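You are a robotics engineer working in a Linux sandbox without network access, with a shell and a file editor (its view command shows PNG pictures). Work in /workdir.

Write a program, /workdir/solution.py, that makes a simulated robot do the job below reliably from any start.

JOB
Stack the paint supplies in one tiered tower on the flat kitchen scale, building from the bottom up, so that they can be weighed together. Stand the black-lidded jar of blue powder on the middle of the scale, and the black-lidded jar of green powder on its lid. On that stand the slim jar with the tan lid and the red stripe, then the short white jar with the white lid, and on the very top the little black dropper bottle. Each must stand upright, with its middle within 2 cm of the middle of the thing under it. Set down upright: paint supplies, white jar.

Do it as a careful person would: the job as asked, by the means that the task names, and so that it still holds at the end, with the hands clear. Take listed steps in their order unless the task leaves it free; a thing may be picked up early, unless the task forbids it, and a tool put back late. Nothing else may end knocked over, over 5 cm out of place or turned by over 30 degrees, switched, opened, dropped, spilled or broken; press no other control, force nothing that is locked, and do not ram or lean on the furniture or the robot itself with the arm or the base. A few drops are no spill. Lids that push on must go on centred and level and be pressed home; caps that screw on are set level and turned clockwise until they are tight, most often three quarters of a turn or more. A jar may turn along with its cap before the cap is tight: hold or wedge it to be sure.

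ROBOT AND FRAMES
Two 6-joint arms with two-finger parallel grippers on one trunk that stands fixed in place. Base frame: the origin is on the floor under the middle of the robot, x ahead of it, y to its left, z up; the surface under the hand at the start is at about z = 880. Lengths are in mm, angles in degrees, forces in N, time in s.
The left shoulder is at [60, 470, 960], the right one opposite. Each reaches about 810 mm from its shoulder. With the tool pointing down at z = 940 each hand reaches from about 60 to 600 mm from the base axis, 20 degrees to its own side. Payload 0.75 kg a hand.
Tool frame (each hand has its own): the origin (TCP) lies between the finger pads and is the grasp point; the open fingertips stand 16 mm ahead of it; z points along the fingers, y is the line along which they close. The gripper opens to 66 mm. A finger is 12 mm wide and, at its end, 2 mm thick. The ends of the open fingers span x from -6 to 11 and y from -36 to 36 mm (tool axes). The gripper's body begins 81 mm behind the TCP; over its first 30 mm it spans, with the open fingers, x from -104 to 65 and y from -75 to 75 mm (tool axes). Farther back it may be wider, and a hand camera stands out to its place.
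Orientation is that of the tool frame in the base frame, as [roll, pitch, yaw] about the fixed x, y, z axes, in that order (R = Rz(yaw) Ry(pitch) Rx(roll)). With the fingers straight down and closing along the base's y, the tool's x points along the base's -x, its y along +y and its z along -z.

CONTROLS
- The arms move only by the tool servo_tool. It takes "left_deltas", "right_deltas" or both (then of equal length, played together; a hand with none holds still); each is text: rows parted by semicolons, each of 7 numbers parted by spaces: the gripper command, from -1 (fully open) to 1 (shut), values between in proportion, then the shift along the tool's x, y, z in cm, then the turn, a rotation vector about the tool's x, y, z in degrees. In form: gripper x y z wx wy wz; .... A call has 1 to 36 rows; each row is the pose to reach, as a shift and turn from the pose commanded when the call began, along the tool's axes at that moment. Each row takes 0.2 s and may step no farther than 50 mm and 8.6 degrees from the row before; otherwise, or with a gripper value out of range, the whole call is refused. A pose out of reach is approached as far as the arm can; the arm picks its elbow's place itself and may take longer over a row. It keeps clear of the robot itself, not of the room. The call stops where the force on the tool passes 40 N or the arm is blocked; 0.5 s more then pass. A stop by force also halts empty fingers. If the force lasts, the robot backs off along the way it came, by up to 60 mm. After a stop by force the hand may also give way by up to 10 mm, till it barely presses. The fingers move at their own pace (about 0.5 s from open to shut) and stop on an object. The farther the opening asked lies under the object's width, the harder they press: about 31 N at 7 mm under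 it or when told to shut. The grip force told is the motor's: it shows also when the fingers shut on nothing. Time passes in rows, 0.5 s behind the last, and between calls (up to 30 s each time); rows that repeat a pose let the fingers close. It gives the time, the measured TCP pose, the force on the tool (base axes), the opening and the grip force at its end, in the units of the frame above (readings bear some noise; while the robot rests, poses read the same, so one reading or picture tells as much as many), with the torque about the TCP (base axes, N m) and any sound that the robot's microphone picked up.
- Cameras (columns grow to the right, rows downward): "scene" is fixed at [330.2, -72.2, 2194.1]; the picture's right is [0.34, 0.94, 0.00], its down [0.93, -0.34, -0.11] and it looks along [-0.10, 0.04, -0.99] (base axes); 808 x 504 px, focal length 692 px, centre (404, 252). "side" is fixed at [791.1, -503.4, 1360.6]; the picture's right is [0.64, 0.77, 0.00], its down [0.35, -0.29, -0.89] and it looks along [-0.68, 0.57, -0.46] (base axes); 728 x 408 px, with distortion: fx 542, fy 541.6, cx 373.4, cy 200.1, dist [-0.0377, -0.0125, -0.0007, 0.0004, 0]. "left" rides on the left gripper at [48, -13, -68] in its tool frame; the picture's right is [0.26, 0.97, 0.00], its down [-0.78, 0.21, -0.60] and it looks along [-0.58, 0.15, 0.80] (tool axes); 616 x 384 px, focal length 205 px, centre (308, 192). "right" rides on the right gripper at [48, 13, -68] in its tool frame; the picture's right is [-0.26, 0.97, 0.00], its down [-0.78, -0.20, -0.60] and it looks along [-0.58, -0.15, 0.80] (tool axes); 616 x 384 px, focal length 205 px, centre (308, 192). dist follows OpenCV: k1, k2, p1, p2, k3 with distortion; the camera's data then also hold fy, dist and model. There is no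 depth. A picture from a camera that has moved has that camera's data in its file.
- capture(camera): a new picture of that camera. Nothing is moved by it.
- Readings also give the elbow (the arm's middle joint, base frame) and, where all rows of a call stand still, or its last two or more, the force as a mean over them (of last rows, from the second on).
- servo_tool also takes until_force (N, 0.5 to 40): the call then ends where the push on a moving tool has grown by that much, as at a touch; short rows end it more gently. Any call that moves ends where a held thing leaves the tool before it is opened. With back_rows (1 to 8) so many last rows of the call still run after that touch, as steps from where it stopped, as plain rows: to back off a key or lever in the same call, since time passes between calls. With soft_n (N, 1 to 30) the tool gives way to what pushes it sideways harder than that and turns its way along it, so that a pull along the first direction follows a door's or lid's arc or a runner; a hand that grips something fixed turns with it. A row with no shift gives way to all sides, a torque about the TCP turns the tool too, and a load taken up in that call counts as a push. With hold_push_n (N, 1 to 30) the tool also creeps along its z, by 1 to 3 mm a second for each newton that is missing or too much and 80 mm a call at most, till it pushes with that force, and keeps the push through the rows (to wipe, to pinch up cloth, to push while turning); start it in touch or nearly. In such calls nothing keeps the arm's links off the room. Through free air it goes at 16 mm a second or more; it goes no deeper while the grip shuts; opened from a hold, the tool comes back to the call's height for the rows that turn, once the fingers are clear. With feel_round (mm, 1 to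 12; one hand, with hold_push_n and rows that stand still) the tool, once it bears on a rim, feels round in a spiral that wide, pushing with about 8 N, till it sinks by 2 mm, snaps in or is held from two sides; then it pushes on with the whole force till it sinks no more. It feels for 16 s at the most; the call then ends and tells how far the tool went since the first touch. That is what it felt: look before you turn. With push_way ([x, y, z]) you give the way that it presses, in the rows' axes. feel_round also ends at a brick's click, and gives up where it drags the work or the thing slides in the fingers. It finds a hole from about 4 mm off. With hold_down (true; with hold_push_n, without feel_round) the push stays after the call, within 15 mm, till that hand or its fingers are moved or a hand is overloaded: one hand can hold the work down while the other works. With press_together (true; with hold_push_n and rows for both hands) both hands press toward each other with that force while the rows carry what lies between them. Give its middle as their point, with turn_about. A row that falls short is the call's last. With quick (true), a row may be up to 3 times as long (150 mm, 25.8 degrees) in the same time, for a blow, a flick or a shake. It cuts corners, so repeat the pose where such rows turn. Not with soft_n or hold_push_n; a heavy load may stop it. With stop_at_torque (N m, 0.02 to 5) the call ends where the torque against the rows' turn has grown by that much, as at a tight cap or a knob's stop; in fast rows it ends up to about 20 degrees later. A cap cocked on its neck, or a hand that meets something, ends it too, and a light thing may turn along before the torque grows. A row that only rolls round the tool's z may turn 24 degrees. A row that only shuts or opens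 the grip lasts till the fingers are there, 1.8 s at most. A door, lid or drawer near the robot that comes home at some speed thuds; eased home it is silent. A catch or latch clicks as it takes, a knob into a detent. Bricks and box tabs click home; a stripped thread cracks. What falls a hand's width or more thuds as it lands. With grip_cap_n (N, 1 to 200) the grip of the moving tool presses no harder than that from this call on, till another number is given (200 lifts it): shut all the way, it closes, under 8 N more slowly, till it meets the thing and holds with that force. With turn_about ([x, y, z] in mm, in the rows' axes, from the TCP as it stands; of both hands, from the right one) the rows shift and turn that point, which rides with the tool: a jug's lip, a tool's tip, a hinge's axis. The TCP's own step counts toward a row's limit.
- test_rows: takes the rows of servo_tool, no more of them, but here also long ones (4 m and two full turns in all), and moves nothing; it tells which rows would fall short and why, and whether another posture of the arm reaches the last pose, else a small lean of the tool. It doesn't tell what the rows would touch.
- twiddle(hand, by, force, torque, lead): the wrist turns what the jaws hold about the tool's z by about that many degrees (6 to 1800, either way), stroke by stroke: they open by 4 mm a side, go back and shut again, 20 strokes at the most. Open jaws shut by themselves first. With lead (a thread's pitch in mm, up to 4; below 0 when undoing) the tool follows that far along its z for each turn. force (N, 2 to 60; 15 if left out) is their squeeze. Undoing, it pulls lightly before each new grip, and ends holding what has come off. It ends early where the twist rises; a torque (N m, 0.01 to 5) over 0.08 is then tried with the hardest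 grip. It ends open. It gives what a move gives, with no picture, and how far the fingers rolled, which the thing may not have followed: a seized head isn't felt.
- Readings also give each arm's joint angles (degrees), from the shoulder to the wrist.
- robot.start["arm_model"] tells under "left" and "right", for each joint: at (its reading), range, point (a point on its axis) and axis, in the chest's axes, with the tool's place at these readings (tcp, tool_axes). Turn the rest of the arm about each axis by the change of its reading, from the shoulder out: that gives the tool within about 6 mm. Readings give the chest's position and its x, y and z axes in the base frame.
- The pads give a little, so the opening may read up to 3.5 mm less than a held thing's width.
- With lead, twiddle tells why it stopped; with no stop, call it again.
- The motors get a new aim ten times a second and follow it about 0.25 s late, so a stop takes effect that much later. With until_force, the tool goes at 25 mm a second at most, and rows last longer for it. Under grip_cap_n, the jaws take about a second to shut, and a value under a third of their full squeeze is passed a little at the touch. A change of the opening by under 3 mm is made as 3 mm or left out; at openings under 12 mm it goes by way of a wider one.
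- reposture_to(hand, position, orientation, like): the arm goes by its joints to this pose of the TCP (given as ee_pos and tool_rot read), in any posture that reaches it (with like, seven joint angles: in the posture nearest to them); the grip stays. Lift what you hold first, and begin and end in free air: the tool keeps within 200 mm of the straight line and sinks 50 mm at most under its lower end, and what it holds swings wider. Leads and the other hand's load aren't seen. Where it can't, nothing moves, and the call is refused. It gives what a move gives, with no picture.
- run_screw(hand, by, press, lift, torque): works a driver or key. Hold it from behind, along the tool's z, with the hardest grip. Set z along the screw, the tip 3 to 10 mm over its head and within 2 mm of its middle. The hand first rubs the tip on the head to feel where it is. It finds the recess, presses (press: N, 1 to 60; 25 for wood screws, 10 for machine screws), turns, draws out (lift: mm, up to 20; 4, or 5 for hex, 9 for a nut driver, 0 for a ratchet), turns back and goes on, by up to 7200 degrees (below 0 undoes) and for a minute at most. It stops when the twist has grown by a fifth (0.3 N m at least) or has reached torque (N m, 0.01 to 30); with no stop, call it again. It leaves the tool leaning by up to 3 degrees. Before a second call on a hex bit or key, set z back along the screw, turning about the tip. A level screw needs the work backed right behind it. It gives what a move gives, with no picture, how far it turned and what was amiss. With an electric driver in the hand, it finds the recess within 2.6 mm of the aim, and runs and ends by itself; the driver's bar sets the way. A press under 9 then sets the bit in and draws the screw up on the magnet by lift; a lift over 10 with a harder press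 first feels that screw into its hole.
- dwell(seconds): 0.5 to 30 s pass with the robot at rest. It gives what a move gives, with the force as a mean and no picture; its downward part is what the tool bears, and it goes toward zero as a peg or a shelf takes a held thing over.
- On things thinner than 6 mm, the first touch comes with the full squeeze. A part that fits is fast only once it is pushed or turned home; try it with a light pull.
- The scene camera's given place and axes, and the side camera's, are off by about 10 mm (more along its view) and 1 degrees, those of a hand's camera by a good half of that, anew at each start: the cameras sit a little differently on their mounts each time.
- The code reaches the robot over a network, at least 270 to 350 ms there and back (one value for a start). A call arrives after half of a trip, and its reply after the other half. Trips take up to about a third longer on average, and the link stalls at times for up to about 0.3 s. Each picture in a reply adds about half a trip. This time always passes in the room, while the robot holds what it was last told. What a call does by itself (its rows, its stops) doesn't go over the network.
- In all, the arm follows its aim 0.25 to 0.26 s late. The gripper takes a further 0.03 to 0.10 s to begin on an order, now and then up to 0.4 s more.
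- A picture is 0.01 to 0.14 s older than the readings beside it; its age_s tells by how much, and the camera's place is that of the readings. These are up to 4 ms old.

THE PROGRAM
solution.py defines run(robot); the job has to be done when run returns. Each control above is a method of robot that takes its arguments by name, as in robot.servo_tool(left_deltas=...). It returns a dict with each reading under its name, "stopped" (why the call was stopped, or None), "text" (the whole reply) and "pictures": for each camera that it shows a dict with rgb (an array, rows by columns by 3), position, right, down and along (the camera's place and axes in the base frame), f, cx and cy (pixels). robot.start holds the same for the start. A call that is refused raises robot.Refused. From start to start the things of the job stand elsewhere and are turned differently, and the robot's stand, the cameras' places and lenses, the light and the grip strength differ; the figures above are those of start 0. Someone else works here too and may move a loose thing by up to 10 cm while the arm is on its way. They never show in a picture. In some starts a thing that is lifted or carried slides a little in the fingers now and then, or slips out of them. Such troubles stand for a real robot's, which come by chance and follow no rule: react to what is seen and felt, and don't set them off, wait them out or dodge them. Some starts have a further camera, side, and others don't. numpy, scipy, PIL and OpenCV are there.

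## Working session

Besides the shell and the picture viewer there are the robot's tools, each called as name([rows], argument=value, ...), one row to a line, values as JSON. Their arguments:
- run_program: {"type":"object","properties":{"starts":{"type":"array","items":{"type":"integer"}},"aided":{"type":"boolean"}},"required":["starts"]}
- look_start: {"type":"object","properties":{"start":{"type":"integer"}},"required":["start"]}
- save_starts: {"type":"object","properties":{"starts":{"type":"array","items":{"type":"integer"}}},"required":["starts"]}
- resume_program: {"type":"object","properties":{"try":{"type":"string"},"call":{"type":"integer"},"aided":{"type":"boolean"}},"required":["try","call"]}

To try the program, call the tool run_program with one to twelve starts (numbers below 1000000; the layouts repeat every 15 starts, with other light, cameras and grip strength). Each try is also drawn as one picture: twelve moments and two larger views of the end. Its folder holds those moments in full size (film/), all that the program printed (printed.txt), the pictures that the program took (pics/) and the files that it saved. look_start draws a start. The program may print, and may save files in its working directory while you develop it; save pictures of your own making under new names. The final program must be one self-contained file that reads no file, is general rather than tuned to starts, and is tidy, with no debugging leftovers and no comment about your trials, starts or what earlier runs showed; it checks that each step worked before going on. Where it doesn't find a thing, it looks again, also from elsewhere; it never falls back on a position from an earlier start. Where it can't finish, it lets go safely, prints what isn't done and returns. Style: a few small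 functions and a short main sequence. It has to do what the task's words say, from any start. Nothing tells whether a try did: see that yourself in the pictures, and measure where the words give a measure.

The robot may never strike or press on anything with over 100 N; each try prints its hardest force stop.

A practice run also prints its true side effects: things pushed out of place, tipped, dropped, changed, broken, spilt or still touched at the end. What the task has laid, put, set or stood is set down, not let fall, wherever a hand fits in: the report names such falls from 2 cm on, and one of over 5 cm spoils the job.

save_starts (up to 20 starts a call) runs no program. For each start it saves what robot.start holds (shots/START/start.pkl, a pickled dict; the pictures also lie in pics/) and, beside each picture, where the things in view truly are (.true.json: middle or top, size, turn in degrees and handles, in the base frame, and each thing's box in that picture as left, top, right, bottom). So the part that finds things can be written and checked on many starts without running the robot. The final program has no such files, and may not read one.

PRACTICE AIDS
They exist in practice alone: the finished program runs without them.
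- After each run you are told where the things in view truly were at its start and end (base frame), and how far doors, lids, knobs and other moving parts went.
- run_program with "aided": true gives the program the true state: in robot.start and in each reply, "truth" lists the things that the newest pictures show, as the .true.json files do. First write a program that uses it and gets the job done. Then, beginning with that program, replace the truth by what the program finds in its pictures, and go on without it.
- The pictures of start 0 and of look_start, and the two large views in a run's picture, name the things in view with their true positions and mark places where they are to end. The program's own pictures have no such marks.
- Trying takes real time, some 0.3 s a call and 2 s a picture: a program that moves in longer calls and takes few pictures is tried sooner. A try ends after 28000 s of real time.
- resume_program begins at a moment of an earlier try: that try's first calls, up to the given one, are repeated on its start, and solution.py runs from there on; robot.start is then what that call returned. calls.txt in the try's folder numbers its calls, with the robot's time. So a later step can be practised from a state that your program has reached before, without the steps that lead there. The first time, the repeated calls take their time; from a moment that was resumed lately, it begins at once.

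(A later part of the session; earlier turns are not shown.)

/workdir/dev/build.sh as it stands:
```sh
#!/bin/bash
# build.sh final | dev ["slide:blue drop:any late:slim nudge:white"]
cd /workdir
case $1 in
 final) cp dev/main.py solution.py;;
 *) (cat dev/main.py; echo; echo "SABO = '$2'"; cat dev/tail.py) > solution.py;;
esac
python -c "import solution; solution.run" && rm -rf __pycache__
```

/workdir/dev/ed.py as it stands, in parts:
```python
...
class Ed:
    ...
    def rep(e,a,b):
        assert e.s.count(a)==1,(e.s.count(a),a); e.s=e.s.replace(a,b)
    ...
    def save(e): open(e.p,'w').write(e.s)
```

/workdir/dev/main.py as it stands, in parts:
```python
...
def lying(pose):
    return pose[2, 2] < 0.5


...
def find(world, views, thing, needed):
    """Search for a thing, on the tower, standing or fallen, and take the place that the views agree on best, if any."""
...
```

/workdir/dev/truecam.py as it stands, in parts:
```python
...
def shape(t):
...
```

```bash
cd /workdir && sed -n 720,1079p dev/main.py
```

```text
                            distance(other.shape, carry(inward, forearm)).min() - 35))
    return sum(np.inf if gap < 3 else (12 / gap) ** 2 for gap in gaps)


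def strain(hand, poses):
    """A cost for an arm that is nearly stretched out; infinite out of reach or too near the shoulder."""
    cost = 0
    for pose in poses:
        stretch, wrist, _ = posture(hand, pose)
        if not 130 < stretch < 592 or (wrist - hand.shoulder)[:2] @ (pose[:3, 3] - hand.shoulder)[:2] < 6000:
            return np.inf
        cost = max(cost, (max(stretch - 560, 0) / 15) ** 2)
    return cost


def route(world, hand, start, goal, thing=None, held=None):
    """The cost and the stops of the best way between joint angles: direct, or with the arm drawn in."""
    def cost(stops):
        path = np.vstack([np.linspace(a, b, int(abs(b - a).max() / 0.04) + 2) for a, b in zip([start] + stops, stops)])
        return len(stops) - 1 + 3 * crowding(world, hand, [hand.forward(joints)[0] for joints in path], thing, held)

    first, second = (np.r_[joints[0], hand.DRAWN_IN] for joints in (start, goal))
    ways = [first, second, goal], [first, goal], [second, goal], [goal]
    return min(zip(map(cost, ways), ways), key=lambda way: way[0])


def delivery(world, hand, thing, held, spot, origin):
    """The cost of standing a thing, held like this, on the spot."""
    coming = [beside(hand, held, spot, origin), holding(hand, held, spot, up=22)]
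    leaving = [holding(hand, held, spot), holding(hand, held, spot, 80, 25)]
    cost = strain(hand, coming + leaving)
    if cost < np.inf:
        cost += max(crowding(world, hand, between(coming), thing, held), crowding(world, hand, between(leaving), thing))
    return cost


def choose(world, hands, thing, pose, spot):
    """The hand and the grasp that get the thing from this pose to the spot with most room to spare."""
    best, foot, deliveries = Plan(), pose[:3, 3], {}
    options = [Plan(cost + norm(foot - hand.shoulder) / 80, hand, thing, grasp, spot)
               for hand in hands for cost, grasp in grasps(hand, thing.shape, pose)]
    for plan in sorted(options, key=lambda option: option.cost):
        hand, taking = plan.hand, [hovering(pose @ plan.grasp, up) for up in (130, 50, 0)]
        cost = plan.cost + strain(hand, taking)
        if cost < best.cost:
            kind = hand, *plan.grasp[2, 2:].round(3)
            if kind not in deliveries:
                deliveries[kind] = delivery(world, hand, thing, inv(plan.grasp), spot, foot)
            cost += deliveries[kind]
        if cost < best.cost:
            cost += crowding(world, hand, between(taking), thing)
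        if cost < best.cost:
            high, held = hand.joints_for(taking[0]), inv(plan.grasp)
            cost += max(hand.twist(high), hand.twist(hand.joints_for(taking[-1])))
        if cost < best.cost:
            cost += route(world, hand, hand.joints_for(hand.rest()), high)[0]
            cost += route(world, hand, hand.joints_for(lifted(taking[-1], foot[2])),
                          hand.joints_for(beside(hand, held, spot, foot)), thing, held)[0]
        if cost < best.cost:
            best = plan._replace(cost=cost)
    return best


def free_spots(world, near):
    """Places with room round them, the nearest first, within the ground that the things first stood on."""
    spots = np.array([spot for spot in product(range(200, 651, 35), range(-595, 596, 35), [TABLE])
                      if cv2.pointPolygonTest(world.ground, spot[:2], True) > -15])
    for thing in world.known():
        pose = inv(world.pose(thing))
        spots = spots[distance(thing.shape, carry(pose, spots + 10 * UP)) > (45 if thing is world.scale else 70)]
    return sorted(spots, key=lambda spot: norm(spot - near))


def plan_move(world, hands, thing, goal):
    """A move that takes the thing to the goal, or else to a place from where a second move will."""
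    pose = world.pose(thing)
    best = choose(world, hands, thing, pose, goal)
    for spot in free_spots(world, (150, 0, TABLE))[:16]:
        if best.cost > 24:
            first = choose(world, hands, thing, pose, spot)
            if first.cost < best.cost:
                cost = first.cost + choose(world, hands, thing, upright(spot), goal).cost
                best = first._replace(cost=cost) if cost < best.cost else best
    return best


def plan_clearing(world, hands, thing, goal):
    """A move that takes the loose supply nearest to the thing or its goal out of the way."""
    def gap(point):
        return min(norm((point - place)[:2]) for place in (world.pose(thing)[:3, 3], goal))

    loose = [other for other in world.known() if other not in world.tower() + [thing] and not world.loaded(other)]
    for other in sorted(loose, key=lambda other: gap(world.top(other))):
        spots = [spot for spot in free_spots(world, world.top(other)) if gap(spot) > gap(world.top(other)) + 50]
        plan = min((choose(world, hands, other, world.pose(other), spot) for spot in spots[:6]),
                   key=lambda plan: plan.cost, default=Plan())
        if plan.hand and gap(world.top(other)) < 170:
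            return plan
    raise Impasse(f"no hand can get the {thing.name} to its place")


# ---------------------------------------------------------------- finding things

def stances(shape, fallen):
    """Ways in which a shape may rest at the origin, 30 degrees apart where its turn shows."""
    turns = [upright((0, 0, 0), turn) for turn in np.arange(12) * np.pi / 6]
    if shape is SCALE:
        return [] if fallen else turns[:6]
    on_side = rigid(Rotation.from_euler("y", 90, degrees=True).as_matrix(), (-shape.height / 2, 0, shape.radius))
    return [turn @ on_side for turn in turns] if fallen else turns[:1]


def search_area(world, overhead, shape, fallen):
    """A grid on the table. Both hands have to reach the scale, and what falls changes the overhead view."""
    wide = 225 if shape is SCALE else 600
    spots = np.array(list(product(range(200, 651, 75), range(-wide, wide + 1, 75), [TABLE])))
    change = sample(cv2.blur(np.float32(overhead.changed), (55, 55)), overhead.project(carry(inv(world.camera(overhead)), spots)))
    return spots[change > 0.02] if fallen else spots


def scan(world, view, thing, trials):
    """Poses worth trying: the few near the trials at which the thing's outline lies best on the view's edges."""
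    camera, free, shape, found = world.camera(view), world.unhidden(view, thing), thing.shape, []
    axes = np.kron(np.eye(2), camera[:3, :3])
    covariance = axes.T @ np.diag(spread([0, 0, 6], np.array([20, 20, 0])) ** 2) @ axes
    for pose in (inv(camera) @ trial for trial in trials):
        if view.shows(free, shape, pose):
            found.append(coarse_fit(view, free, lambda p: silhouette(view, shape, p), pose, covariance, 3000))
    poses = []
    for pose in (camera @ match[0] for match in sorted(found, key=lambda match: -match[1])):
        off_the_robot = pose[0, 3] > 190 and (pose[0, 3] > 260 or abs(pose[1, 3]) < 500)
        if off_the_robot and len(poses) < 5 and all(norm((pose - other)[:3, 3]) > 12 for other in poses):
            poses.append(pose)
    return [raised(world, camera, pose) for pose in poses]


def raised(world, camera, pose):
    """A pose on the table, moved along the line of sight onto the scale if that is in its way."""
    ray = (camera - pose)[:3, 3]
    higher = shifted(pose, ray * SCALE.height / ray[2])
    if world.scale.guess is not None and distance(SCALE, carry(inv(world.pose(world.scale)), (*higher[:2, 3], TABLE))) <= 0:
        return higher
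    return pose


def within(world, view, thing):
    """Which of the view's pixels show the thing."""
    outside = np.ones_like(view.free)
    cover_thing(view, outside, thing.shape, inv(world.camera(view)) @ world.pose(thing))
    return world.unhidden(view, thing) > outside


def tint(world, view, thing):
    """How much more the thing's own colour shows within its outline than the opposite one."""
    colours = np.log((view.smooth[within(world, view, thing)] + 10) / (np.median(view.rgb, (0, 1)) + 10))
    return np.percentile(colours @ thing.tint, [2, 98]).sum()


def suspicion(world, overhead, thing):
    """What speaks against a thing's place: nothing has changed there, it was missed there, or another one is there."""
    changed, pose = overhead.changed[within(world, overhead, thing)], world.pose(thing)
    unchanged = max(1 - 2.5 * changed.sum() / (changed.size + 20), 0)
    misses = sum(norm(place - pose[:3, 3]) < 15 for place in thing.refuted)
    middle = carry(pose, UP * thing.shape.height / 2)
    clashes = sum(distance(other.shape, carry(inv(world.pose(other)), middle)) < 4 for other in world.known()) - 1
    return 0.3 * (unchanged * (1 + lying(pose)) + misses) + clashes


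def adopt(world, views, source, thing, pose):
    """Take the thing to be where one view suggests, and return the evidence of all views for that."""
    world.put(thing, pose, 40)
    evidence = {source: world.sight(source, thing, search=0)}
    if evidence[source] <= 0:
        return -1
    evidence.update({view: world.sight(view, thing) for view in views if view is not source})
    if thing.tint.any() and np.mean([tint(world, view, thing) for view in views if evidence[view] > 0]) < 0.05:
        return -1
    return sum(evidence.values()) - suspicion(world, views[0], thing)


def find(world, views, thing, needed):
    """Search for a thing, on the tower, standing or fallen, and take the place that the views agree on best, if any."""
    before, guess, slot, trials = dict(vars(world.estimate)), thing.guess, thing.slot, [(needed, None, None)]
    for fallen, source in product((False, True), views[:3]):
        if max(trial[0] for trial in trials) > 0.55:
            break
        thing.guess = None
        places = product(stances(thing.shape, fallen), search_area(world, views[0], thing.shape, fallen))
        poses = scan(world, source, thing, [shifted(*place) for place in places])
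        if world.scale.guess is not None and not fallen and source is not views[0]:
            poses.append(upright(world.top(world.tower()[-1])))
        for pose in poses:
            world.estimate.sightings = dict(before["sightings"])
            trials.append((adopt(world, views, source, thing, pose), source, pose))
            vars(world.estimate).update(before)
    thing.guess, thing.slot = guess, slot
    _, source, pose = max(trials, key=lambda trial: trial[0])
    if source:
        adopt(world, views, source, thing, pose)


def revise(world, views):
    """Forget the places that the views speak against, from the top of a stack down."""
    evidence = world.look(views)
    gone = [thing for thing in evidence if (evidence[thing] < -0.15 or thing.missed) and not world.loaded(thing)]
    for thing in gone:
        thing.guess = None
    if gone:
        revise(world, views)
    elif world.scale in evidence:  # Pushed along its straight sides, it still fits a little where it was.
        find(world, views, world.scale, max(evidence[world.scale], 0.1))


def survey(world, overhead, hands, earlier):
    """Make sure of where every thing stands, looking from other angles as long as one is missing."""
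    for needed, turn in ((0.3, -22), (0.25, 20), (0.2, -45), (0.1, 0)):
        views = [camera.capture() for camera in (overhead, *hands)] + earlier
        revise(world, views)
        for thing in world.things:
            if thing.guess is None:
                find(world, views, thing, needed)
        if len(world.known()) == len(world.things):
            break
        earlier = views[1:]
        for hand in hands:
            travel(world, hand, hand.rest(turn))
    if world.ground is None and world.known():
        world.ground = cv2.convexHull(np.float32([world.pose(thing)[:2, 3] for thing in world.known()]))


# ---------------------------------------------------------------- the steps

def travel(world, hand, target):
    for joints in route(world, hand, hand.angles(), hand.joints_for(target), hand.load, hand.held)[1]:
        hand.swing(joints)


def check(world, hand, thing):
    """Make sure by a look from the hand that the thing is where it is thought to be, or else right next to there."""
    if world.look([hand.capture()]).get(thing, 0) > -0.02:
        return
    place, way = world.pose(thing), difference(world.pose(thing), hand.pose())
    hand.renew_offset(doubt=2)
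    world.put(thing, place, 4)
    if world.look([hand.capture()])[thing] < -0.02 or norm(difference(world.pose(thing), hand.pose()) - way) > 20:
        thing.missed = True
        thing.refuted.append(place[:3, 3])
        raise Setback(f"the {thing.name} is not where it was")


def pick(world, plan):
    """Close in on the thing, looking at it on the way, take it and lift it."""
    hand, thing = plan.hand, plan.thing
    travel(world, hand, hovering(world.pose(thing) @ plan.grasp, 130))
    for up, tolerance in ((75, 5), (40, 2.5), (18, 1.5), (0, 1.5)):
        check(world, hand, thing)
        hand.reach(lambda: hovering(world.pose(thing) @ plan.grasp, up), tolerance, pace=5 + up / 7)
    pose, thing.guess = world.pose(thing), None
    hand.take(thing, pose, plan.grasp[2, 3])
    hand.glide(lifted(hand.pose(), pose[2, 3]), pace=10)
    hand.capture()


def lower(hand, level):
    """Lower the load in small steps until it sinks no more; off the expected level, that has to last."""
    stalls = 0
    for _ in range(100):
        height = hand.foot()[2]
        hand.glide(shifted(hand.pose(), -2.5 * UP), pace=1.3)
        stalls = stalls + 1 if height - hand.foot()[2] < 1 else 0
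        if stalls > min(abs(hand.foot()[2] - level) / 3, 2):
            return
    raise Setback(f"the {hand.load.name} found nothing to stand on")


def set_down(world, hand, level):
    """Lower the load until it stands, let go of it and draw back."""
    lower(hand, level)
    hand.capture()
    thing, place = hand.load, hand.foot()
    hand.grip(-1)
    hand.load = None
    world.put(thing, upright((*place[:2], level)), 3)
    hand.glide(holding(hand, hand.held, place, 80, 25), pace=8)
    check(world, hand, thing)
    travel(world, hand, hand.rest())


def deliver(world, hand, spot, under=None):
    """Stand the load on a spot, which may be the top of a thing that is then looked at on the way."""
    travel(world, hand, beside(hand, hand.held, spot, hand.foot()))
    for up, tolerance in ((22, 4), (6, 2)):
        check(world, hand, under)
        spot = world.top(under) if under else spot
        hand.reach(lambda: holding(hand, hand.held, spot, up=up), tolerance, pace=4 + up / 2)
    set_down(world, hand, spot[2])


def stack(world, hands, thing, under):
    """Make the next move towards standing the thing on the other."""
    for needed in (thing, under):
        if needed.guess is None:
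            raise Impasse(f"the {needed.name} is nowhere to be seen")
    goal = world.top(under)
    plan = Plan() if world.loaded(thing) else plan_move(world, hands, thing, goal)
    plan = plan if plan.hand else plan_clearing(world, hands, thing, goal)
    pick(world, plan)
    deliver(world, plan.hand, plan.spot, under if plan.spot is goal else None)


def withdraw(world, hand, attempt):
    """Stand any load on a free place, in the last attempt wherever it is, and go to rest with open fingers."""
    if not hand.holds():
        hand.load = None
    if hand.load and attempt == 3:
        set_down(world, hand, TABLE)
    elif hand.load:
        hand.glide(lifted(hovering(hand.pose(), 30), hand.foot()[2] + 30), pace=10)
        spots = sorted(free_spots(world, hand.origin)[:12],
                       key=lambda spot: delivery(world, hand, hand.load, hand.held, spot, hand.foot()))
        deliver(world, hand, spots[attempt])
    elif hand.pose()[2, 3] < hand.rest()[2, 3] - 40 or norm(hand.pose()[:3, 3] - hand.shoulder) > 400:
        hand.glide(shifted(hand.pose(), 20 * UP - 80 * hand.pose()[:3, 2]), pace=10)
    travel(world, hand, hand.rest())
    hand.grip(-1)
    hand.reset()


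def recover(world, hands, robot):
    """Withdraw both hands, trying again if that too meets with a setback."""
    for hand in hands:
        for attempt in range(4):
            try:
                withdraw(world, hand, attempt)
                break
            except (Setback, robot.Refused) as setback:
                print(setback)


def run(robot):
    world = World()
    overhead = Overhead(robot, world.estimate)
    hands = [Hand(robot, side, world.estimate) for side in ("left", "right")]
    earlier = [hand.capture(robot.start) for hand in hands]
    for hand in hands:
        hand.reset()
    patience = 12
    while patience > 0:
        try:
            survey(world, overhead, hands, earlier)
            earlier, tower, patience = [], world.tower(), patience - 0.5
            if len(tower) == len(world.things):
                break
            stack(world, hands, world.supplies[len(tower) - 1], tower[-1])
        except (Setback, robot.Refused) as setback:
            print(setback)
            patience -= 5 if isinstance(setback, Impasse) else 1
            recover(world, hands, robot)
    missing = [thing.name for thing in world.supplies if thing not in world.tower()]
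    print("Not stacked: " + ", ".join(missing) if missing else "The tower is complete.")
```

```bash
cd /workdir && cat dev/ed.py && cat dev/tail.py
```

```text
"""tiny editing helpers for dev/main.py"""
P='/workdir/dev/main.py'
class Ed:
    def __init__(e,p=P): e.p=p; e.s=open(p).read()
    def rep(e,a,b):
        assert e.s.count(a)==1,(e.s.count(a),a); e.s=e.s.replace(a,b)
    def swap(e,a,b,new):
        i=e.s.index(a); j=e.s.index(b,i) if b else len(e.s); e.s=e.s[:i]+new+e.s[j:]
    def save(e): open(e.p,'w').write(e.s)


# ================================================================ development wrapper
import pickle as _pickle, sys as _sys, traceback as _tb
_LOG = []; _TRUTH = {}; _TXT = []
_NAMES = {"kitchen scale": "kitchen scale", "blue powder jar": "powder paint jar", "green powder jar": "powder paint jar",
          "slim jar": "pigment jar", "white jar": "glitter jar", "dropper bottle": "scent dropper"}
np.set_printoptions(precision=1, suppress=True, linewidth=200)


def _IDX():
    return _LOG[-1][2].get("_i", len(_LOG) - 1) if isinstance(_LOG[-1][2], dict) else len(_LOG) - 1


def _say(*a):
    _TXT.append(f"[{_IDX()}] " + " ".join(str(x) for x in a))


class _Rec:
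    def __init__(s, robot):
        s.robot, s.start, s.Refused = robot, robot.start, robot.Refused
        _LOG.append(("start", {}, dict(robot.start)))

    def __getattr__(s, name):
        def call(**kw):
            try:
                r = getattr(s.robot, name)(**kw)
            except s.Refused as e:
                _LOG.append((name, kw, str(e))); _say("REFUSED", name, e); raise
            r = dict(r)
            if r.get("pictures"):
                r["pictures"] = {k: dict(v, rgb=np.asarray(v["rgb"], np.uint8)) for k, v in r["pictures"].items()}
            _LOG.append((name, kw, r))
            if r.get("truth") and r.get("pictures"):
                _TRUTH["now"] = r["truth"]
            if r.get("stopped"):
                _say("stopped", r["stopped"][:70])
            return r
        return call


def _true(thing, near):
    c = [t for t in _TRUTH.get("now", []) if t["name"] == _NAMES[thing.name]]
    if not c:
        return None
    if near is None:
        t = max(c, key=lambda t: t["centre"][1] * (1 if "blue" in thing.name else -1) - 100 * (t["foot_top_z"][0] - 880))
    else:
        t = min(c, key=lambda t: norm(np.r_[t["centre"][:2], t["foot_top_z"][0]] - near))
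    return t


def _err(thing, p):
    t = _true(thing, p)
    return "" if t is None else f"err {p - np.r_[t['centre'][:2], t['foot_top_z'][0]]} tilt {t['tilt']}"


_fit, _sight, _add, _hold, _pick, _glide, _grip, _run, _find, _adopt = fit, World.sight, Estimate.add, Hand.check_hold, pick, Hand.glide, Hand.grip, run, find, adopt
_QUIET = []


def adopt(world, views, source, thing, pose):
    r = _adopt(world, views, source, thing, pose); _QUIET.append((round(float(r), 2), views.index(source), "L" * int(lying(pose)), pose[:3, 3].round().astype(int).tolist())); return r


def find(world, views, thing, needed):
    _QUIET.append((-9,)); _find(world, views, thing, needed); best = sorted(_QUIET[:-1] if thing.guess is not None else _QUIET, reverse=True)[:3]; n = len(_QUIET); _QUIET.clear()
    _say("FIND", thing.name, "NOT" if thing.guess is None else _err(thing, world.pose(thing)[:3, 3]), n, best)


_LAST = {}; _OUT = {}


def fit(view, *a):
    r = _fit(view, *a); _LAST.update(support=r[2], pose=r[0], expected=a[2])
    px = view.project(a[1](r[0])[0]); (_OUT.setdefault(view.index, []) if not _QUIET else []).append((px, sample(a[0], px) > .99, r[2])); return r


def _add2(self, *a):
    r = _add(self, *a); _LAST["misfit"] = r; return r


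def _sight2(self, view, thing, search=2):
    _LAST.clear(); r = _sight(self, view, thing, search)
    if _LAST and not _QUIET:
        _say(f"  sight {view.label} {thing.name[:7]} {'NEG' if r < 0 else 'ok'} s={_LAST['support']:.2f} chi={_LAST.get('misfit', -1):.1f} d={norm(_LAST['pose'][:3, 3]):.0f}",
             "miss", difference(_LAST['pose'], _LAST['expected'])[3:], _err(thing, self.pose(thing)[:3, 3]))
    return r


_view_init = View.__init__


def _view2(self, picture):
    _view_init(self, picture); self.label = _LOG[-1][1].get("camera", "start"); self.index = _IDX()


View.__init__ = _view2


def _hold2(self, view):
    _LAST.clear(); thing = self.load
    try:
        _hold(self, view)
    finally:
        p = self.pose() @ self.held
        _say(f"  hold {thing.name[:7]} open={self.opening} s={_LAST.get('support', -1):.2f} foot", p[:3, 3], "in", self.held[:3, 3], "lean", np.degrees(p[:2, 2]), _err(thing, p[:3, 3]))


def pick(world, p):
    g = p.grasp; T = world.pose(p.thing) @ g; t = world.tower()
    _say("PLAN", p.thing.name, p.hand.side, "cost %.1f height %.0f tilt %.0f" % (p.cost, g[2, 3], -np.degrees(np.arcsin(g[2, 2]))), "q", np.degrees(p.hand.joints_for(T)), "spot", p.spot, "" if p.spot[2] > 881 else "RELAY", "LYING" * int(lying(p.thing.guess)),
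         "offs", np.array([world.offset(a, b) for a, b in zip(t[1:], t)]))
    _pick(world, p)


def _glide2(self, target, *a, **k):
    before = difference(target, self.pose()); r = _glide(self, target, *a, **k); m = difference(target, self.pose())
    R = upright((0, 0, 0), np.arctan2(-target[0, 1], target[1, 1]))[:3, :3]
    _say("  glide", before[3:] @ R, "left", m[3:] @ R, np.degrees(m[:3]) @ R, "q", np.degrees(self.joints)[3:], "F", _LOG[-1][2].get(self.side + "_wrist_force"))
    return r


def _grip2(self, squeeze):
    _grip(self, squeeze); _say("  grip", squeeze, self.opening)


_swing = Hand.swing


def _swing2(self, target):
    _swing(self, target); m = difference(self.forward(target)[0], self.forward(self.angles())[0]); _say("  swing left", m[3:], np.degrees(m[:3]), "q", np.degrees(self.joints))


Hand.swing = _swing2
World.sight, Estimate.add, Hand.check_hold, Hand.glide, Hand.grip = _sight2, _add2, _hold2, _glide2, _grip2
_print = print


def print(*a):
    _say("PRINT", *a); _print(*a)


_take, _deliver, _reach = Hand.take, deliver, Hand.reach
_S = {}


def _due(kind, thing):
    k = (kind, thing.name.split()[0])
    if k in _S.get("todo", []):
        _S["todo"].remove(k); return True


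def _take2(self, thing, pose, height):
    _take(self, thing, pose, height); rng = _S.get("rng")
    if _due("slide", thing):
        room = thing.shape.height - height
        d, a = rng.uniform(.35, .6) * room, rng.uniform(-10, 6); _say("SABO slide", thing.name, round(d, 1), round(a, 1))
        self.grip(-1); T = shifted(self.pose(), d * UP) @ rigid(Rotation.from_euler("y", a, degrees=True).as_matrix())
        self.glide(T, 5); self.glide(T, 5); self.grip(1)


def deliver(world, hand, spot, under=None):
    rng = _S.get("rng")
    if _due("drop", hand.load):
        a = rng.uniform(-25, 25); b = rng.uniform(-25, 25); _say("SABO drop", hand.load.name, round(a), round(b))
        hand.glide(shifted(hand.pose(), -50 * UP) @ rigid(Rotation.from_euler("yz", [a, b], degrees=True).as_matrix())); hand.grip(-1); hand.glide(shifted(hand.pose(), 50 * UP)); hand.grip(1)
    if _due("late", hand.load):
        _say("SABO late drop", hand.load.name); a, b = hand.angles(), hand.joints_for(beside(hand, hand.held, spot, hand.foot()))
        hand.swing(a + rng.uniform(.3, 1) * (b - a)); hand.grip(-1); hand.grip(1)
    _deliver(world, hand, spot, under)


def _pick3(world, p):
    if _due("nudge", p.thing):
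        a, r = _S["rng"].uniform(0, 6.28), _S["rng"].uniform(15, 70); _say("SABO nudge", p.thing.name, round(r))
        world.put(p.thing, shifted(world.pose(p.thing), r * np.array([np.cos(a), np.sin(a), 0])), 2)
    _pick2(world, p)


Hand.take, _pick2, pick = _take2, pick, _pick3


def run(robot, save=True):
    rec = _Rec(robot)
    _S["rng"] = rng = np.random.default_rng(int(abs(np.asarray(robot.start["pictures"]["scene"]["rgb"], float).sum())))
    _S["todo"] = [(k, n if n != "any" else str(rng.choice(["blue", "green", "slim", "white", "dropper"]))) for k, n in (s.split(":") for s in SABO.split())]
    try:
        _run(rec)
        rec.capture(camera="scene")
    except Exception:
        _say(_tb.format_exc()); _print(_tb.format_exc()[-600:])
    if save:
        _pickle.dump(_LOG, open("log.pkl", "wb")); _pickle.dump(_OUT, open("out.pkl", "wb")); open("trace.txt", "w").write("\n".join(_TXT))
```

```bash
cd /workdir && python - <<'E'
import sys; sys.path.insert(0,'dev')
from ed import Ed
e=Ed()
e.rep("""    for (rank, height), tilt, turn in product(enumerate(shape.grips), range(15, 65, 5), range(-60, 61, 10)):
""","""    tilts = range(-25 if lying(pose) else 15, 65, 5)
    for (rank, height), tilt, turn in product(enumerate(shape.grips), tilts, range(-60, 61, 10)):
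""")
e.rep("find(world, views, world.scale, max(evidence[world.scale], 0.1))","find(world, views, world.scale, max(evidence[world.scale], 0) + 0.15)")
e.save()
E
dev/build.sh dev "drop:white" && cat dev/sum.py | head -40; df -h /workdir | tail -1; du -sh runs
```

```text
"""short summary of runs: finds, setbacks, negative sightings"""
import sys,re
for run in sys.argv[1:]:
    t=[l for l in open(run+'/trace.txt').read().split('\n') if not l.endswith(' 1 []')]
    f=[re.search(r'\[\(([-\d.]+)',l).group(1) for l in t if 'FIND' in l][:6]
    print('==',run[5:],'found',*f,'| offs',[l for l in t if 'PLAN' in l][-1].split('offs')[1],'| neg',' '.join('%s%s:%s%s'%(m[1],m[2][0],m[3][:3],m[4][1:]) for l in t for m in [re.match(r'\[(\d+)\] +sight (\w+) (\w+).* NEG s=([\d.]+)',l)] if m)[:200])
    n=0
    for l in t:
        n+='FIND' in l
        if 'PRINT' in l and 'complete' not in l or 'RELAY' in l or 'LYING' in l or 'Error' in l or 'REFUSED' in l or 'FIND' in l and n>6 or 'SABO' in l: print('  ',l[:170])
/dev/vda        252G  6.8G   75G   9% /
5.2G	runs
```

run_program(starts=[41,8,10,33,36,39], aided=true)

```text
start 41: the program ran to its end; ended at 480 s after 271 calls; force stops 0; side effects: none; picture: runs/022_start41/film.png
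truly, at the start (base frame, mm): powder paint jar middle [323.0, 368.0, 923.0], turned 105.0 degrees; kitchen scale middle [380.0, 50.0, 889.0], turned -90.0 degrees; powder paint jar middle [418.0, -136.0, 923.0], turned -59.0 degrees; lid middle [323.0, 368.0, 962.0], turned 105.0 degrees; pigment jar middle [353.0, -248.0, 921.0], turned -92.0 degrees; lid middle [418.0, -136.0, 962.0], turned -59.0 degrees; glitter jar middle [460.0, 220.0, 897.0], turned -90.0 degrees; lid middle [353.0, -248.0, 962.0], turned -92.0 degrees; scent dropper middle [400.0, 330.0, 902.0], turned -90.0 degrees; lid middle [460.0, 220.0, 913.0], turned -90.0 degrees; kitchen scale tare button middle [294.0, -5.0, 899.0], slid to -0.0 (shut 0.0, open 2.0); dropper cap middle [400.0, 330.0, 928.0], turned -90.0 degrees; gas valve knob middle [611.0, -182.0, 1076.0], turned to 90.0 degrees (shut 0.0, open 180.0); locking forceps middle [544.0, 92.0, 886.0], turned -76.0 degrees; forceps ring handle middle [556.0, 113.0, 885.0], turned to 0.0 degrees (shut 0.0, open 24.0); igniter button middle [612.0, -219.0, 1096.0], slid to -0.0 (shut 0.0, open 5.0)
truly, at the end (base frame, mm): powder paint jar middle [382.0, 46.0, 941.0], turned 73.0 degrees; kitchen scale middle [380.0, 50.0, 889.0], turned -90.0 degrees; powder paint jar middle [383.0, 43.0, 1030.0], turned -42.0 degrees; lid middle [382.0, 46.0, 980.0], turned 73.0 degrees; pigment jar middle [382.0, 40.0, 1118.0], turned -75.0 degrees; lid middle [383.0, 43.0, 1069.0], turned -42.0 degrees; glitter jar middle [382.0, 39.0, 1180.0], turned -25.0 degrees; lid middle [382.0, 40.0, 1159.0], turned -75.0 degrees; scent dropper middle [379.0, 42.0, 1223.0], turned -124.0 degrees; lid middle [382.0, 39.0, 1196.0], turned -25.0 degrees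; dropper cap middle [379.0, 42.0, 1249.0], turned -124.0 degrees; kitchen scale tare button middle [294.0, -5.0, 899.0], slid to -0.0 (shut 0.0, open 2.0); teaspoon middle [485.0, -470.0, 887.0], turned -82.0 degrees; bead string middle [535.0, 385.0, 896.0], turned -89.0 degrees; bead string middle [536.0, 394.0, 896.0], turned -89.0 degrees; bead string middle [535.0, 381.0, 888.0], turned -89.0 degrees
truly, parts that move: kitchen scale tare button slides from 0 (shut) to 2 (open) mm: -0 at the start, -0 to -0 on the way, -0 at the end; gas valve knob turns from 0 (shut) to 180 (open) degrees: 90 at the start, 90 to 90 on the way, 90 at the end; forceps ring handle turns from 0 (shut) to 24 (open) degrees: 0 at the start, 0 to 0 on the way, 0 at the end; igniter button slides from 0 (shut) to 5 (open) mm: -0 at the start, -0 to -0 on the way, -0 at the end; powder box latch turns from 0 (shut) to 115 (open) degrees: 115 at the start, 115 to 115 on the way, 115 at the end
the white jar is not in the hand
the white jar has slid far in the hand
The tower is complete.

start 8: the program ran to its end; ended at 554 s after 293 calls; force stops 0; side effects: none; picture: runs/022_start8/film.png
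truly, at the start (base frame, mm): powder paint jar middle [276.0, 233.0, 923.0], turned -40.0 degrees; kitchen scale middle [380.0, 0.0, 889.0], turned -90.0 degrees; powder paint jar middle [469.0, -228.0, 923.0], turned -15.0 degrees; lid middle [276.0, 233.0, 962.0], turned -40.0 degrees; pigment jar middle [401.0, -148.0, 921.0], turned -152.0 degrees; lid middle [469.0, -228.0, 962.0], turned -15.0 degrees; glitter jar middle [460.0, 170.0, 897.0], turned -90.0 degrees; lid middle [401.0, -148.0, 962.0], turned -152.0 degrees; scent dropper middle [400.0, 280.0, 902.0], turned -90.0 degrees; lid middle [460.0, 170.0, 913.0], turned -90.0 degrees; kitchen scale tare button middle [294.0, -55.0, 899.0], slid to -0.0 (shut 0.0, open 2.0); dropper cap middle [400.0, 280.0, 928.0], turned -90.0 degrees; bead string middle [535.0, 335.0, 896.0], turned -89.0 degrees; locking forceps middle [544.0, 42.0, 886.0], turned -76.0 degrees; gas valve knob middle [611.0, -232.0, 1076.0], turned to 90.0 degrees (shut 0.0, open 180.0); bead string middle [535.0, 331.0, 888.0], turned -89.0 degrees
truly, at the end (base frame, mm): powder paint jar middle [381.0, 2.0, 941.0], turned -77.0 degrees; kitchen scale middle [380.0, 0.0, 889.0], turned -90.0 degrees; powder paint jar middle [381.0, 2.0, 1030.0], turned 11.0 degrees; lid middle [381.0, 2.0, 980.0], turned -77.0 degrees; pigment jar middle [383.0, 0.0, 1118.0], turned -140.0 degrees; lid middle [381.0, 2.0, 1069.0], turned 11.0 degrees; glitter jar middle [383.0, -2.0, 1180.0], turned -85.0 degrees; lid middle [383.0, 0.0, 1159.0], turned -140.0 degrees; scent dropper middle [382.0, -1.0, 1223.0], turned -115.0 degrees; lid middle [383.0, -2.0, 1196.0], turned -85.0 degrees; kitchen scale tare button middle [294.0, -55.0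, 899.0], slid to -0.0 (shut 0.0, open 2.0); bead string middle [535.0, 335.0, 896.0], turned -89.0 degrees; bead string middle [536.0, 344.0, 896.0], turned -89.0 degrees; dropper cap middle [382.0, -1.0, 1249.0], turned -115.0 degrees; skirt collar pack middle [535.0, 396.0, 897.0], turned -89.0 degrees; bead string middle [535.0, 331.0, 888.0], turned -89.0 degrees
truly, parts that move: kitchen scale tare button slides from 0 (shut) to 2 (open) mm: -0 at the start, -0 to -0 on the way, -0 at the end; gas valve knob turns from 0 (shut) to 180 (open) degrees: 90 at the start, 90 to 90 on the way, 90 at the end; igniter button slides from 0 (shut) to 5 (open) mm: -0 at the start, -0 to -0 on the way, -0 at the end; forceps ring handle turns from 0 (shut) to 24 (open) degrees: 0 at the start, 0 to 0 on the way, 0 at the end; powder box latch turns from 0 (shut) to 115 (open) degrees: 115 at the start, 115 to 115 on the way, 115 at the end
the blue powder jar has slid far in the hand
the left hand's move ended early: stopped in row 11 (left hand): the held thing left the tool; the commanded pose is now the measured one
the white jar is not in the hand
the left hand's move ended early: stopped in row 11 (left hand): the held thing left the tool; the commanded pose is now the measured one
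The tower is complete.

start 10: the program ran to its end; ended at 422 s after 218 calls; force stops 0; side effects: glitter jar tipped; picture: runs/022_start10/film.png
truly, at the start (base frame, mm): powder paint jar middle [317.0, 362.0, 923.0], turned -73.0 degrees; kitchen scale middle [290.0, 64.0, 889.0], turned -98.0 degrees; powder paint jar middle [386.0, -154.0, 923.0], turned -43.0 degrees; lid middle [317.0, 362.0, 962.0], turned -73.0 degrees; pigment jar middle [313.0, -120.0, 921.0], turned 91.0 degrees; lid middle [386.0, -154.0, 962.0], turned -44.0 degrees; glitter jar middle [460.0, 220.0, 897.0], turned -90.0 degrees; lid middle [313.0, -120.0, 962.0], turned 92.0 degrees; scent dropper middle [400.0, 330.0, 902.0], turned -90.0 degrees; lid middle [460.0, 220.0, 913.0], turned -90.0 degrees; dropper cap middle [400.0, 330.0, 928.0], turned -90.0 degrees; kitchen scale tare button middle [197.0, 22.0, 899.0], slid to -0.0 (shut 0.0, open 2.0); teaspoon middle [485.0, -470.0, 887.0], turned -82.0 degrees; jig middle [532.0, -450.0, 887.0], turned -85.0 degrees; jig middle [539.0, -517.0, 887.0], turned -81.0 degrees; locking forceps middle [544.0, 92.0, 886.0], turned -76.0 degrees
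truly, at the end (base frame, mm): powder paint jar middle [293.0, 61.0, 941.0], turned -110.0 degrees; kitchen scale middle [290.0, 64.0, 889.0], turned -98.0 degrees; powder paint jar middle [292.0, 59.0, 1030.0], turned -40.0 degrees; lid middle [293.0, 61.0, 980.0], turned -110.0 degrees; pigment jar middle [291.0, 57.0, 1118.0], turned 105.0 degrees; lid middle [292.0, 59.0, 1069.0], turned -40.0 degrees; glitter jar middle [291.0, 58.0, 1184.0], turned -156.0 degrees; lid middle [291.0, 57.0, 1159.0], turned 105.0 degrees; scent dropper middle [287.0, 63.0, 1223.0], turned -128.0 degrees; lid middle [291.0, 58.0, 1168.0], turned -156.0 degrees; dropper cap middle [287.0, 63.0, 1249.0], turned -128.0 degrees; kitchen scale tare button middle [197.0, 22.0, 899.0], slid to -0.0 (shut 0.0, open 2.0); bead string middle [535.0, 385.0, 896.0], turned -89.0 degrees; bead string middle [536.0, 394.0, 896.0], turned -89.0 degrees; bead string middle [535.0, 381.0, 888.0], turned -89.0 degrees; bead string middle [537.0, 390.0, 888.0], turned -89.0 degrees
truly, parts that move: kitchen scale tare button slides from 0 (shut) to 2 (open) mm: -0 at the start, -0 to -0 on the way, -0 at the end; forceps ring handle turns from 0 (shut) to 24 (open) degrees: 0 at the start, 0 to 0 on the way, 0 at the end; powder box latch turns from 0 (shut) to 115 (open) degrees: 115 at the start, 115 to 115 on the way, 115 at the end; gas valve knob turns from 0 (shut) to 180 (open) degrees: 90 at the start, 90 to 90 on the way, 90 at the end; igniter button slides from 0 (shut) to 5 (open) mm: -0 at the start, -0 to -0 on the way, -0 at the end
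the white jar is not in the hand
The tower is complete.

start 33: the program ran to its end; ended at 863 s after 453 calls; force stops 3, the hardest at 40 N; side effects: glitter jar tipped; picture: runs/022_start33/film.png
truly, at the start (base frame, mm): powder paint jar middle [306.0, 321.0, 923.0], turned 59.0 degrees; kitchen scale middle [380.0, 50.0, 889.0], turned -90.0 degrees; powder paint jar middle [379.0, -96.0, 923.0], turned -94.0 degrees; lid middle [306.0, 321.0, 962.0], turned 59.0 degrees; pigment jar middle [259.0, -109.0, 921.0], turned -100.0 degrees; lid middle [379.0, -96.0, 962.0], turned -94.0 degrees; glitter jar middle [460.0, 220.0, 897.0], turned -90.0 degrees; lid middle [259.0, -109.0, 962.0], turned -100.0 degrees; scent dropper middle [400.0, 330.0, 902.0], turned -90.0 degrees; lid middle [460.0, 220.0, 913.0], turned -90.0 degrees; dropper cap middle [400.0, 330.0, 928.0], turned -90.0 degrees; teaspoon middle [485.0, -470.0, 887.0], turned -82.0 degrees; kitchen scale tare button middle [294.0, -5.0, 899.0], slid to -0.0 (shut 0.0, open 2.0); jig middle [532.0, -450.0, 887.0], turned -85.0 degrees; jig middle [539.0, -517.0, 887.0], turned -81.0 degrees; jig middle [563.0, -448.0, 887.0], turned -89.0 degrees
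truly, at the end (base frame, mm): powder paint jar middle [380.0, 50.0, 941.0], turned 37.0 degrees; kitchen scale middle [380.0, 50.0, 889.0], turned -90.0 degrees; powder paint jar middle [378.0, 51.0, 1030.0], turned -88.0 degrees; lid middle [380.0, 50.0, 980.0], turned 37.0 degrees; pigment jar middle [378.0, 50.0, 1118.0], turned -103.0 degrees; lid middle [378.0, 51.0, 1069.0], turned -88.0 degrees; glitter jar middle [374.0, 54.0, 1184.0], turned -62.0 degrees; lid middle [378.0, 50.0, 1159.0], turned -103.0 degrees; scent dropper middle [374.0, 55.0, 1223.0], turned -114.0 degrees; lid middle [374.0, 53.0, 1168.0], turned -62.0 degrees; dropper cap middle [374.0, 55.0, 1249.0], turned -114.0 degrees; kitchen scale tare button middle [294.0, -5.0, 899.0], slid to -0.0 (shut 0.0, open 2.0); teaspoon middle [485.0, -470.0, 887.0], turned -82.0 degrees; bead string middle [535.0, 385.0, 896.0], turned -89.0 degrees; bead string middle [536.0, 394.0, 896.0], turned -89.0 degrees; bead string middle [535.0, 381.0, 888.0], turned -89.0 degrees
truly, parts that move: kitchen scale tare button slides from 0 (shut) to 2 (open) mm: -0 at the start, -0 to -0 on the way, -0 at the end; forceps ring handle turns from 0 (shut) to 24 (open) degrees: 0 at the start, 0 to 0 on the way, 0 at the end; powder box latch turns from 0 (shut) to 115 (open) degrees: 115 at the start, 115 to 115 on the way, 115 at the end; gas valve knob turns from 0 (shut) to 180 (open) degrees: 90 at the start, 90 to 90 on the way, 90 at the end; igniter button slides from 0 (shut) to 5 (open) mm: -0 at the start, -0 to -0 on the way, -0 at the end; bead box lid turns from 0 (shut) to 110 (open) degrees: -0 at the start, -0 to -0 on the way, -0 at the end
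the white jar is not in the hand
the left hand did not get to its place
the left hand's move ended early: stopped in row 12 (left hand): the force on the tool passed its limit at 40 N (the readings are from after the stop); the commanded pose is now the measured one
the left hand's move ended early: stopped in row 12 (left hand): the force on the tool passed its limit at 40 N (the readings are from after the stop); the commanded pose is now the measured one
the left hand's move ended early: stopped in row 12 (left hand): the force on the tool passed its limit at 40 N (the readings are from after the stop); the commanded pose is now the measured one
the white jar has slid far in the hand
the white jar has slid far in the hand
the white jar has slid far in the hand
The tower is complete.

start 36: the program ran to its end; ended at 453 s after 187 calls; force stops 0; side effects: glitter jar tipped; glitter jar was dropped, not set down; picture: runs/022_start36/film.png
truly, at the start (base frame, mm): powder paint jar middle [276.0, 182.0, 923.0], turned 6.0 degrees; kitchen scale middle [323.0, -56.0, 889.0], turned -88.0 degrees; powder paint jar middle [477.0, -202.0, 923.0], turned -71.0 degrees; lid middle [276.0, 182.0, 962.0], turned 6.0 degrees; pigment jar middle [346.0, -218.0, 921.0], turned -48.0 degrees; lid middle [477.0, -202.0, 962.0], turned -71.0 degrees; glitter jar middle [460.0, 170.0, 897.0], turned -90.0 degrees; lid middle [346.0, -218.0, 962.0], turned -48.0 degrees; scent dropper middle [400.0, 280.0, 902.0], turned -90.0 degrees; lid middle [460.0, 170.0, 913.0], turned -90.0 degrees; kitchen scale tare button middle [239.0, -114.0, 899.0], slid to -0.0 (shut 0.0, open 2.0); dropper cap middle [400.0, 280.0, 928.0], turned -90.0 degrees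; gas valve knob middle [611.0, -232.0, 1076.0], turned to 90.0 degrees (shut 0.0, open 180.0); igniter button middle [612.0, -269.0, 1096.0], slid to -0.0 (shut 0.0, open 5.0); gas torch middle [619.0, -262.0, 1109.0], turned -75.0 degrees; locking forceps middle [544.0, 42.0, 886.0], turned -76.0 degrees
truly, at the end (base frame, mm): powder paint jar middle [323.0, -57.0, 941.0], turned -4.0 degrees; kitchen scale middle [323.0, -56.0, 889.0], turned -88.0 degrees; powder paint jar middle [323.0, -57.0, 1030.0], turned -56.0 degrees; lid middle [323.0, -57.0, 980.0], turned -4.0 degrees; pigment jar middle [322.0, -59.0, 1118.0], turned -33.0 degrees; lid middle [323.0, -57.0, 1069.0], turned -56.0 degrees; glitter jar middle [633.0, 143.0, 899.0], turned -101.0 degrees; lid middle [322.0, -59.0, 1159.0], turned -33.0 degrees; scent dropper middle [400.0, 280.0, 902.0], turned -90.0 degrees; lid middle [649.0, 139.0, 897.0], turned -101.0 degrees; dropper cap middle [400.0, 280.0, 928.0], turned -90.0 degrees; kitchen scale tare button middle [239.0, -114.0, 899.0], slid to -0.0 (shut 0.0, open 2.0); bead string middle [535.0, 335.0, 896.0], turned -89.0 degrees; bead string middle [536.0, 344.0, 896.0], turned -89.0 degrees; skirt collar pack middle [535.0, 396.0, 897.0], turned -89.0 degrees; bead string middle [535.0, 331.0, 888.0], turned -89.0 degrees
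truly, parts that move: kitchen scale tare button slides from 0 (shut) to 2 (open) mm: -0 at the start, -0 to -0 on the way, -0 at the end; gas valve knob turns from 0 (shut) to 180 (open) degrees: 90 at the start, 90 to 90 on the way, 90 at the end; igniter button slides from 0 (shut) to 5 (open) mm: -0 at the start, -0 to -0 on the way, -0 at the end; forceps ring handle turns from 0 (shut) to 24 (open) degrees: 0 at the start, 0 to 0 on the way, 0 at the end; powder box latch turns from 0 (shut) to 115 (open) degrees: 115 at the start, 115 to 115 on the way, 115 at the end; bead box lid turns from 0 (shut) to 110 (open) degrees: -0 at the start, -0 to -0 on the way, -0 at the end
the white jar is not in the hand
the white jar is nowhere to be seen
the white jar is nowhere to be seen
Not stacked: white jar, dropper bottle

start 39: the program ran to its end; ended at 460 s after 251 calls; force stops 0; side effects: glitter jar tipped; glitter jar was dropped, not set down; picture: runs/022_start39/film.png
truly, at the start (base frame, mm): powder paint jar middle [271.0, 255.0, 923.0], turned -73.0 degrees; kitchen scale middle [374.0, -78.0, 889.0], turned 89.0 degrees; powder paint jar middle [479.0, -251.0, 923.0], turned 157.0 degrees; lid middle [271.0, 255.0, 962.0], turned -73.0 degrees; pigment jar middle [318.0, -290.0, 921.0], turned -91.0 degrees; lid middle [479.0, -251.0, 962.0], turned 157.0 degrees; glitter jar middle [460.0, 120.0, 897.0], turned -90.0 degrees; lid middle [318.0, -290.0, 962.0], turned -91.0 degrees; scent dropper middle [400.0, 230.0, 902.0], turned -90.0 degrees; lid middle [460.0, 120.0, 913.0], turned -90.0 degrees; dropper cap middle [400.0, 230.0, 928.0], turned -90.0 degrees; kitchen scale tare button middle [461.0, -25.0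, 899.0], slid to -0.0 (shut 0.0, open 2.0); locking forceps middle [544.0, -8.0, 886.0], turned -76.0 degrees; gas valve knob middle [610.0, -282.0, 1076.0], turned to 90.0 degrees (shut 0.0, open 180.0); forceps ring handle middle [556.0, 13.0, 885.0], turned to 0.0 degrees (shut 0.0, open 24.0); igniter button middle [612.0, -319.0, 1096.0], slid to -0.0 (shut 0.0, open 5.0)
truly, at the end (base frame, mm): powder paint jar middle [373.0, -72.0, 941.0], turned -90.0 degrees; kitchen scale middle [374.0, -78.0, 889.0], turned 89.0 degrees; powder paint jar middle [375.0, -73.0, 1030.0], turned -175.0 degrees; lid middle [373.0, -72.0, 980.0], turned -90.0 degrees; pigment jar middle [375.0, -71.0, 1118.0], turned -75.0 degrees; lid middle [375.0, -73.0, 1069.0], turned -175.0 degrees; glitter jar middle [460.0, 73.0, 899.0], turned 159.0 degrees; lid middle [375.0, -71.0, 1159.0], turned -75.0 degrees; scent dropper middle [267.0, 248.0, 902.0], turned -112.0 degrees; lid middle [461.0, 57.0, 897.0], turned 159.0 degrees; dropper cap middle [267.0, 248.0, 928.0], turned -112.0 degrees; skirt collar pack middle [535.0, 346.0, 897.0], turned -89.0 degrees; skirt collar pack middle [534.0, 396.0, 897.0], turned -89.0 degrees; bead string middle [536.0, 294.0, 896.0], turned -89.0 degrees; bead string middle [535.0, 285.0, 896.0], turned -89.0 degrees; bead string middle [537.0, 299.0, 888.0], turned -89.0 degrees
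truly, parts that move: kitchen scale tare button slides from 0 (shut) to 2 (open) mm: -0 at the start, -0 to -0 on the way, -0 at the end; gas valve knob turns from 0 (shut) to 180 (open) degrees: 90 at the start, 90 to 90 on the way, 90 at the end; forceps ring handle turns from 0 (shut) to 24 (open) degrees: 0 at the start, 0 to 0 on the way, 0 at the end; igniter button slides from 0 (shut) to 5 (open) mm: -0 at the start, -0 to -0 on the way, -0 at the end; bead box lid turns from 0 (shut) to 110 (open) degrees: -0 at the start, -0 to -0 on the way, -0 at the end; powder box latch turns from 0 (shut) to 115 (open) degrees: 115 at the start, 115 to 115 on the way, 115 at the end
the blue powder jar has slid far in the hand
the white jar is not in the hand
no hand can get the white jar to its place
no hand can get the white jar to its place
Not stacked: white jar, dropper bottle
```

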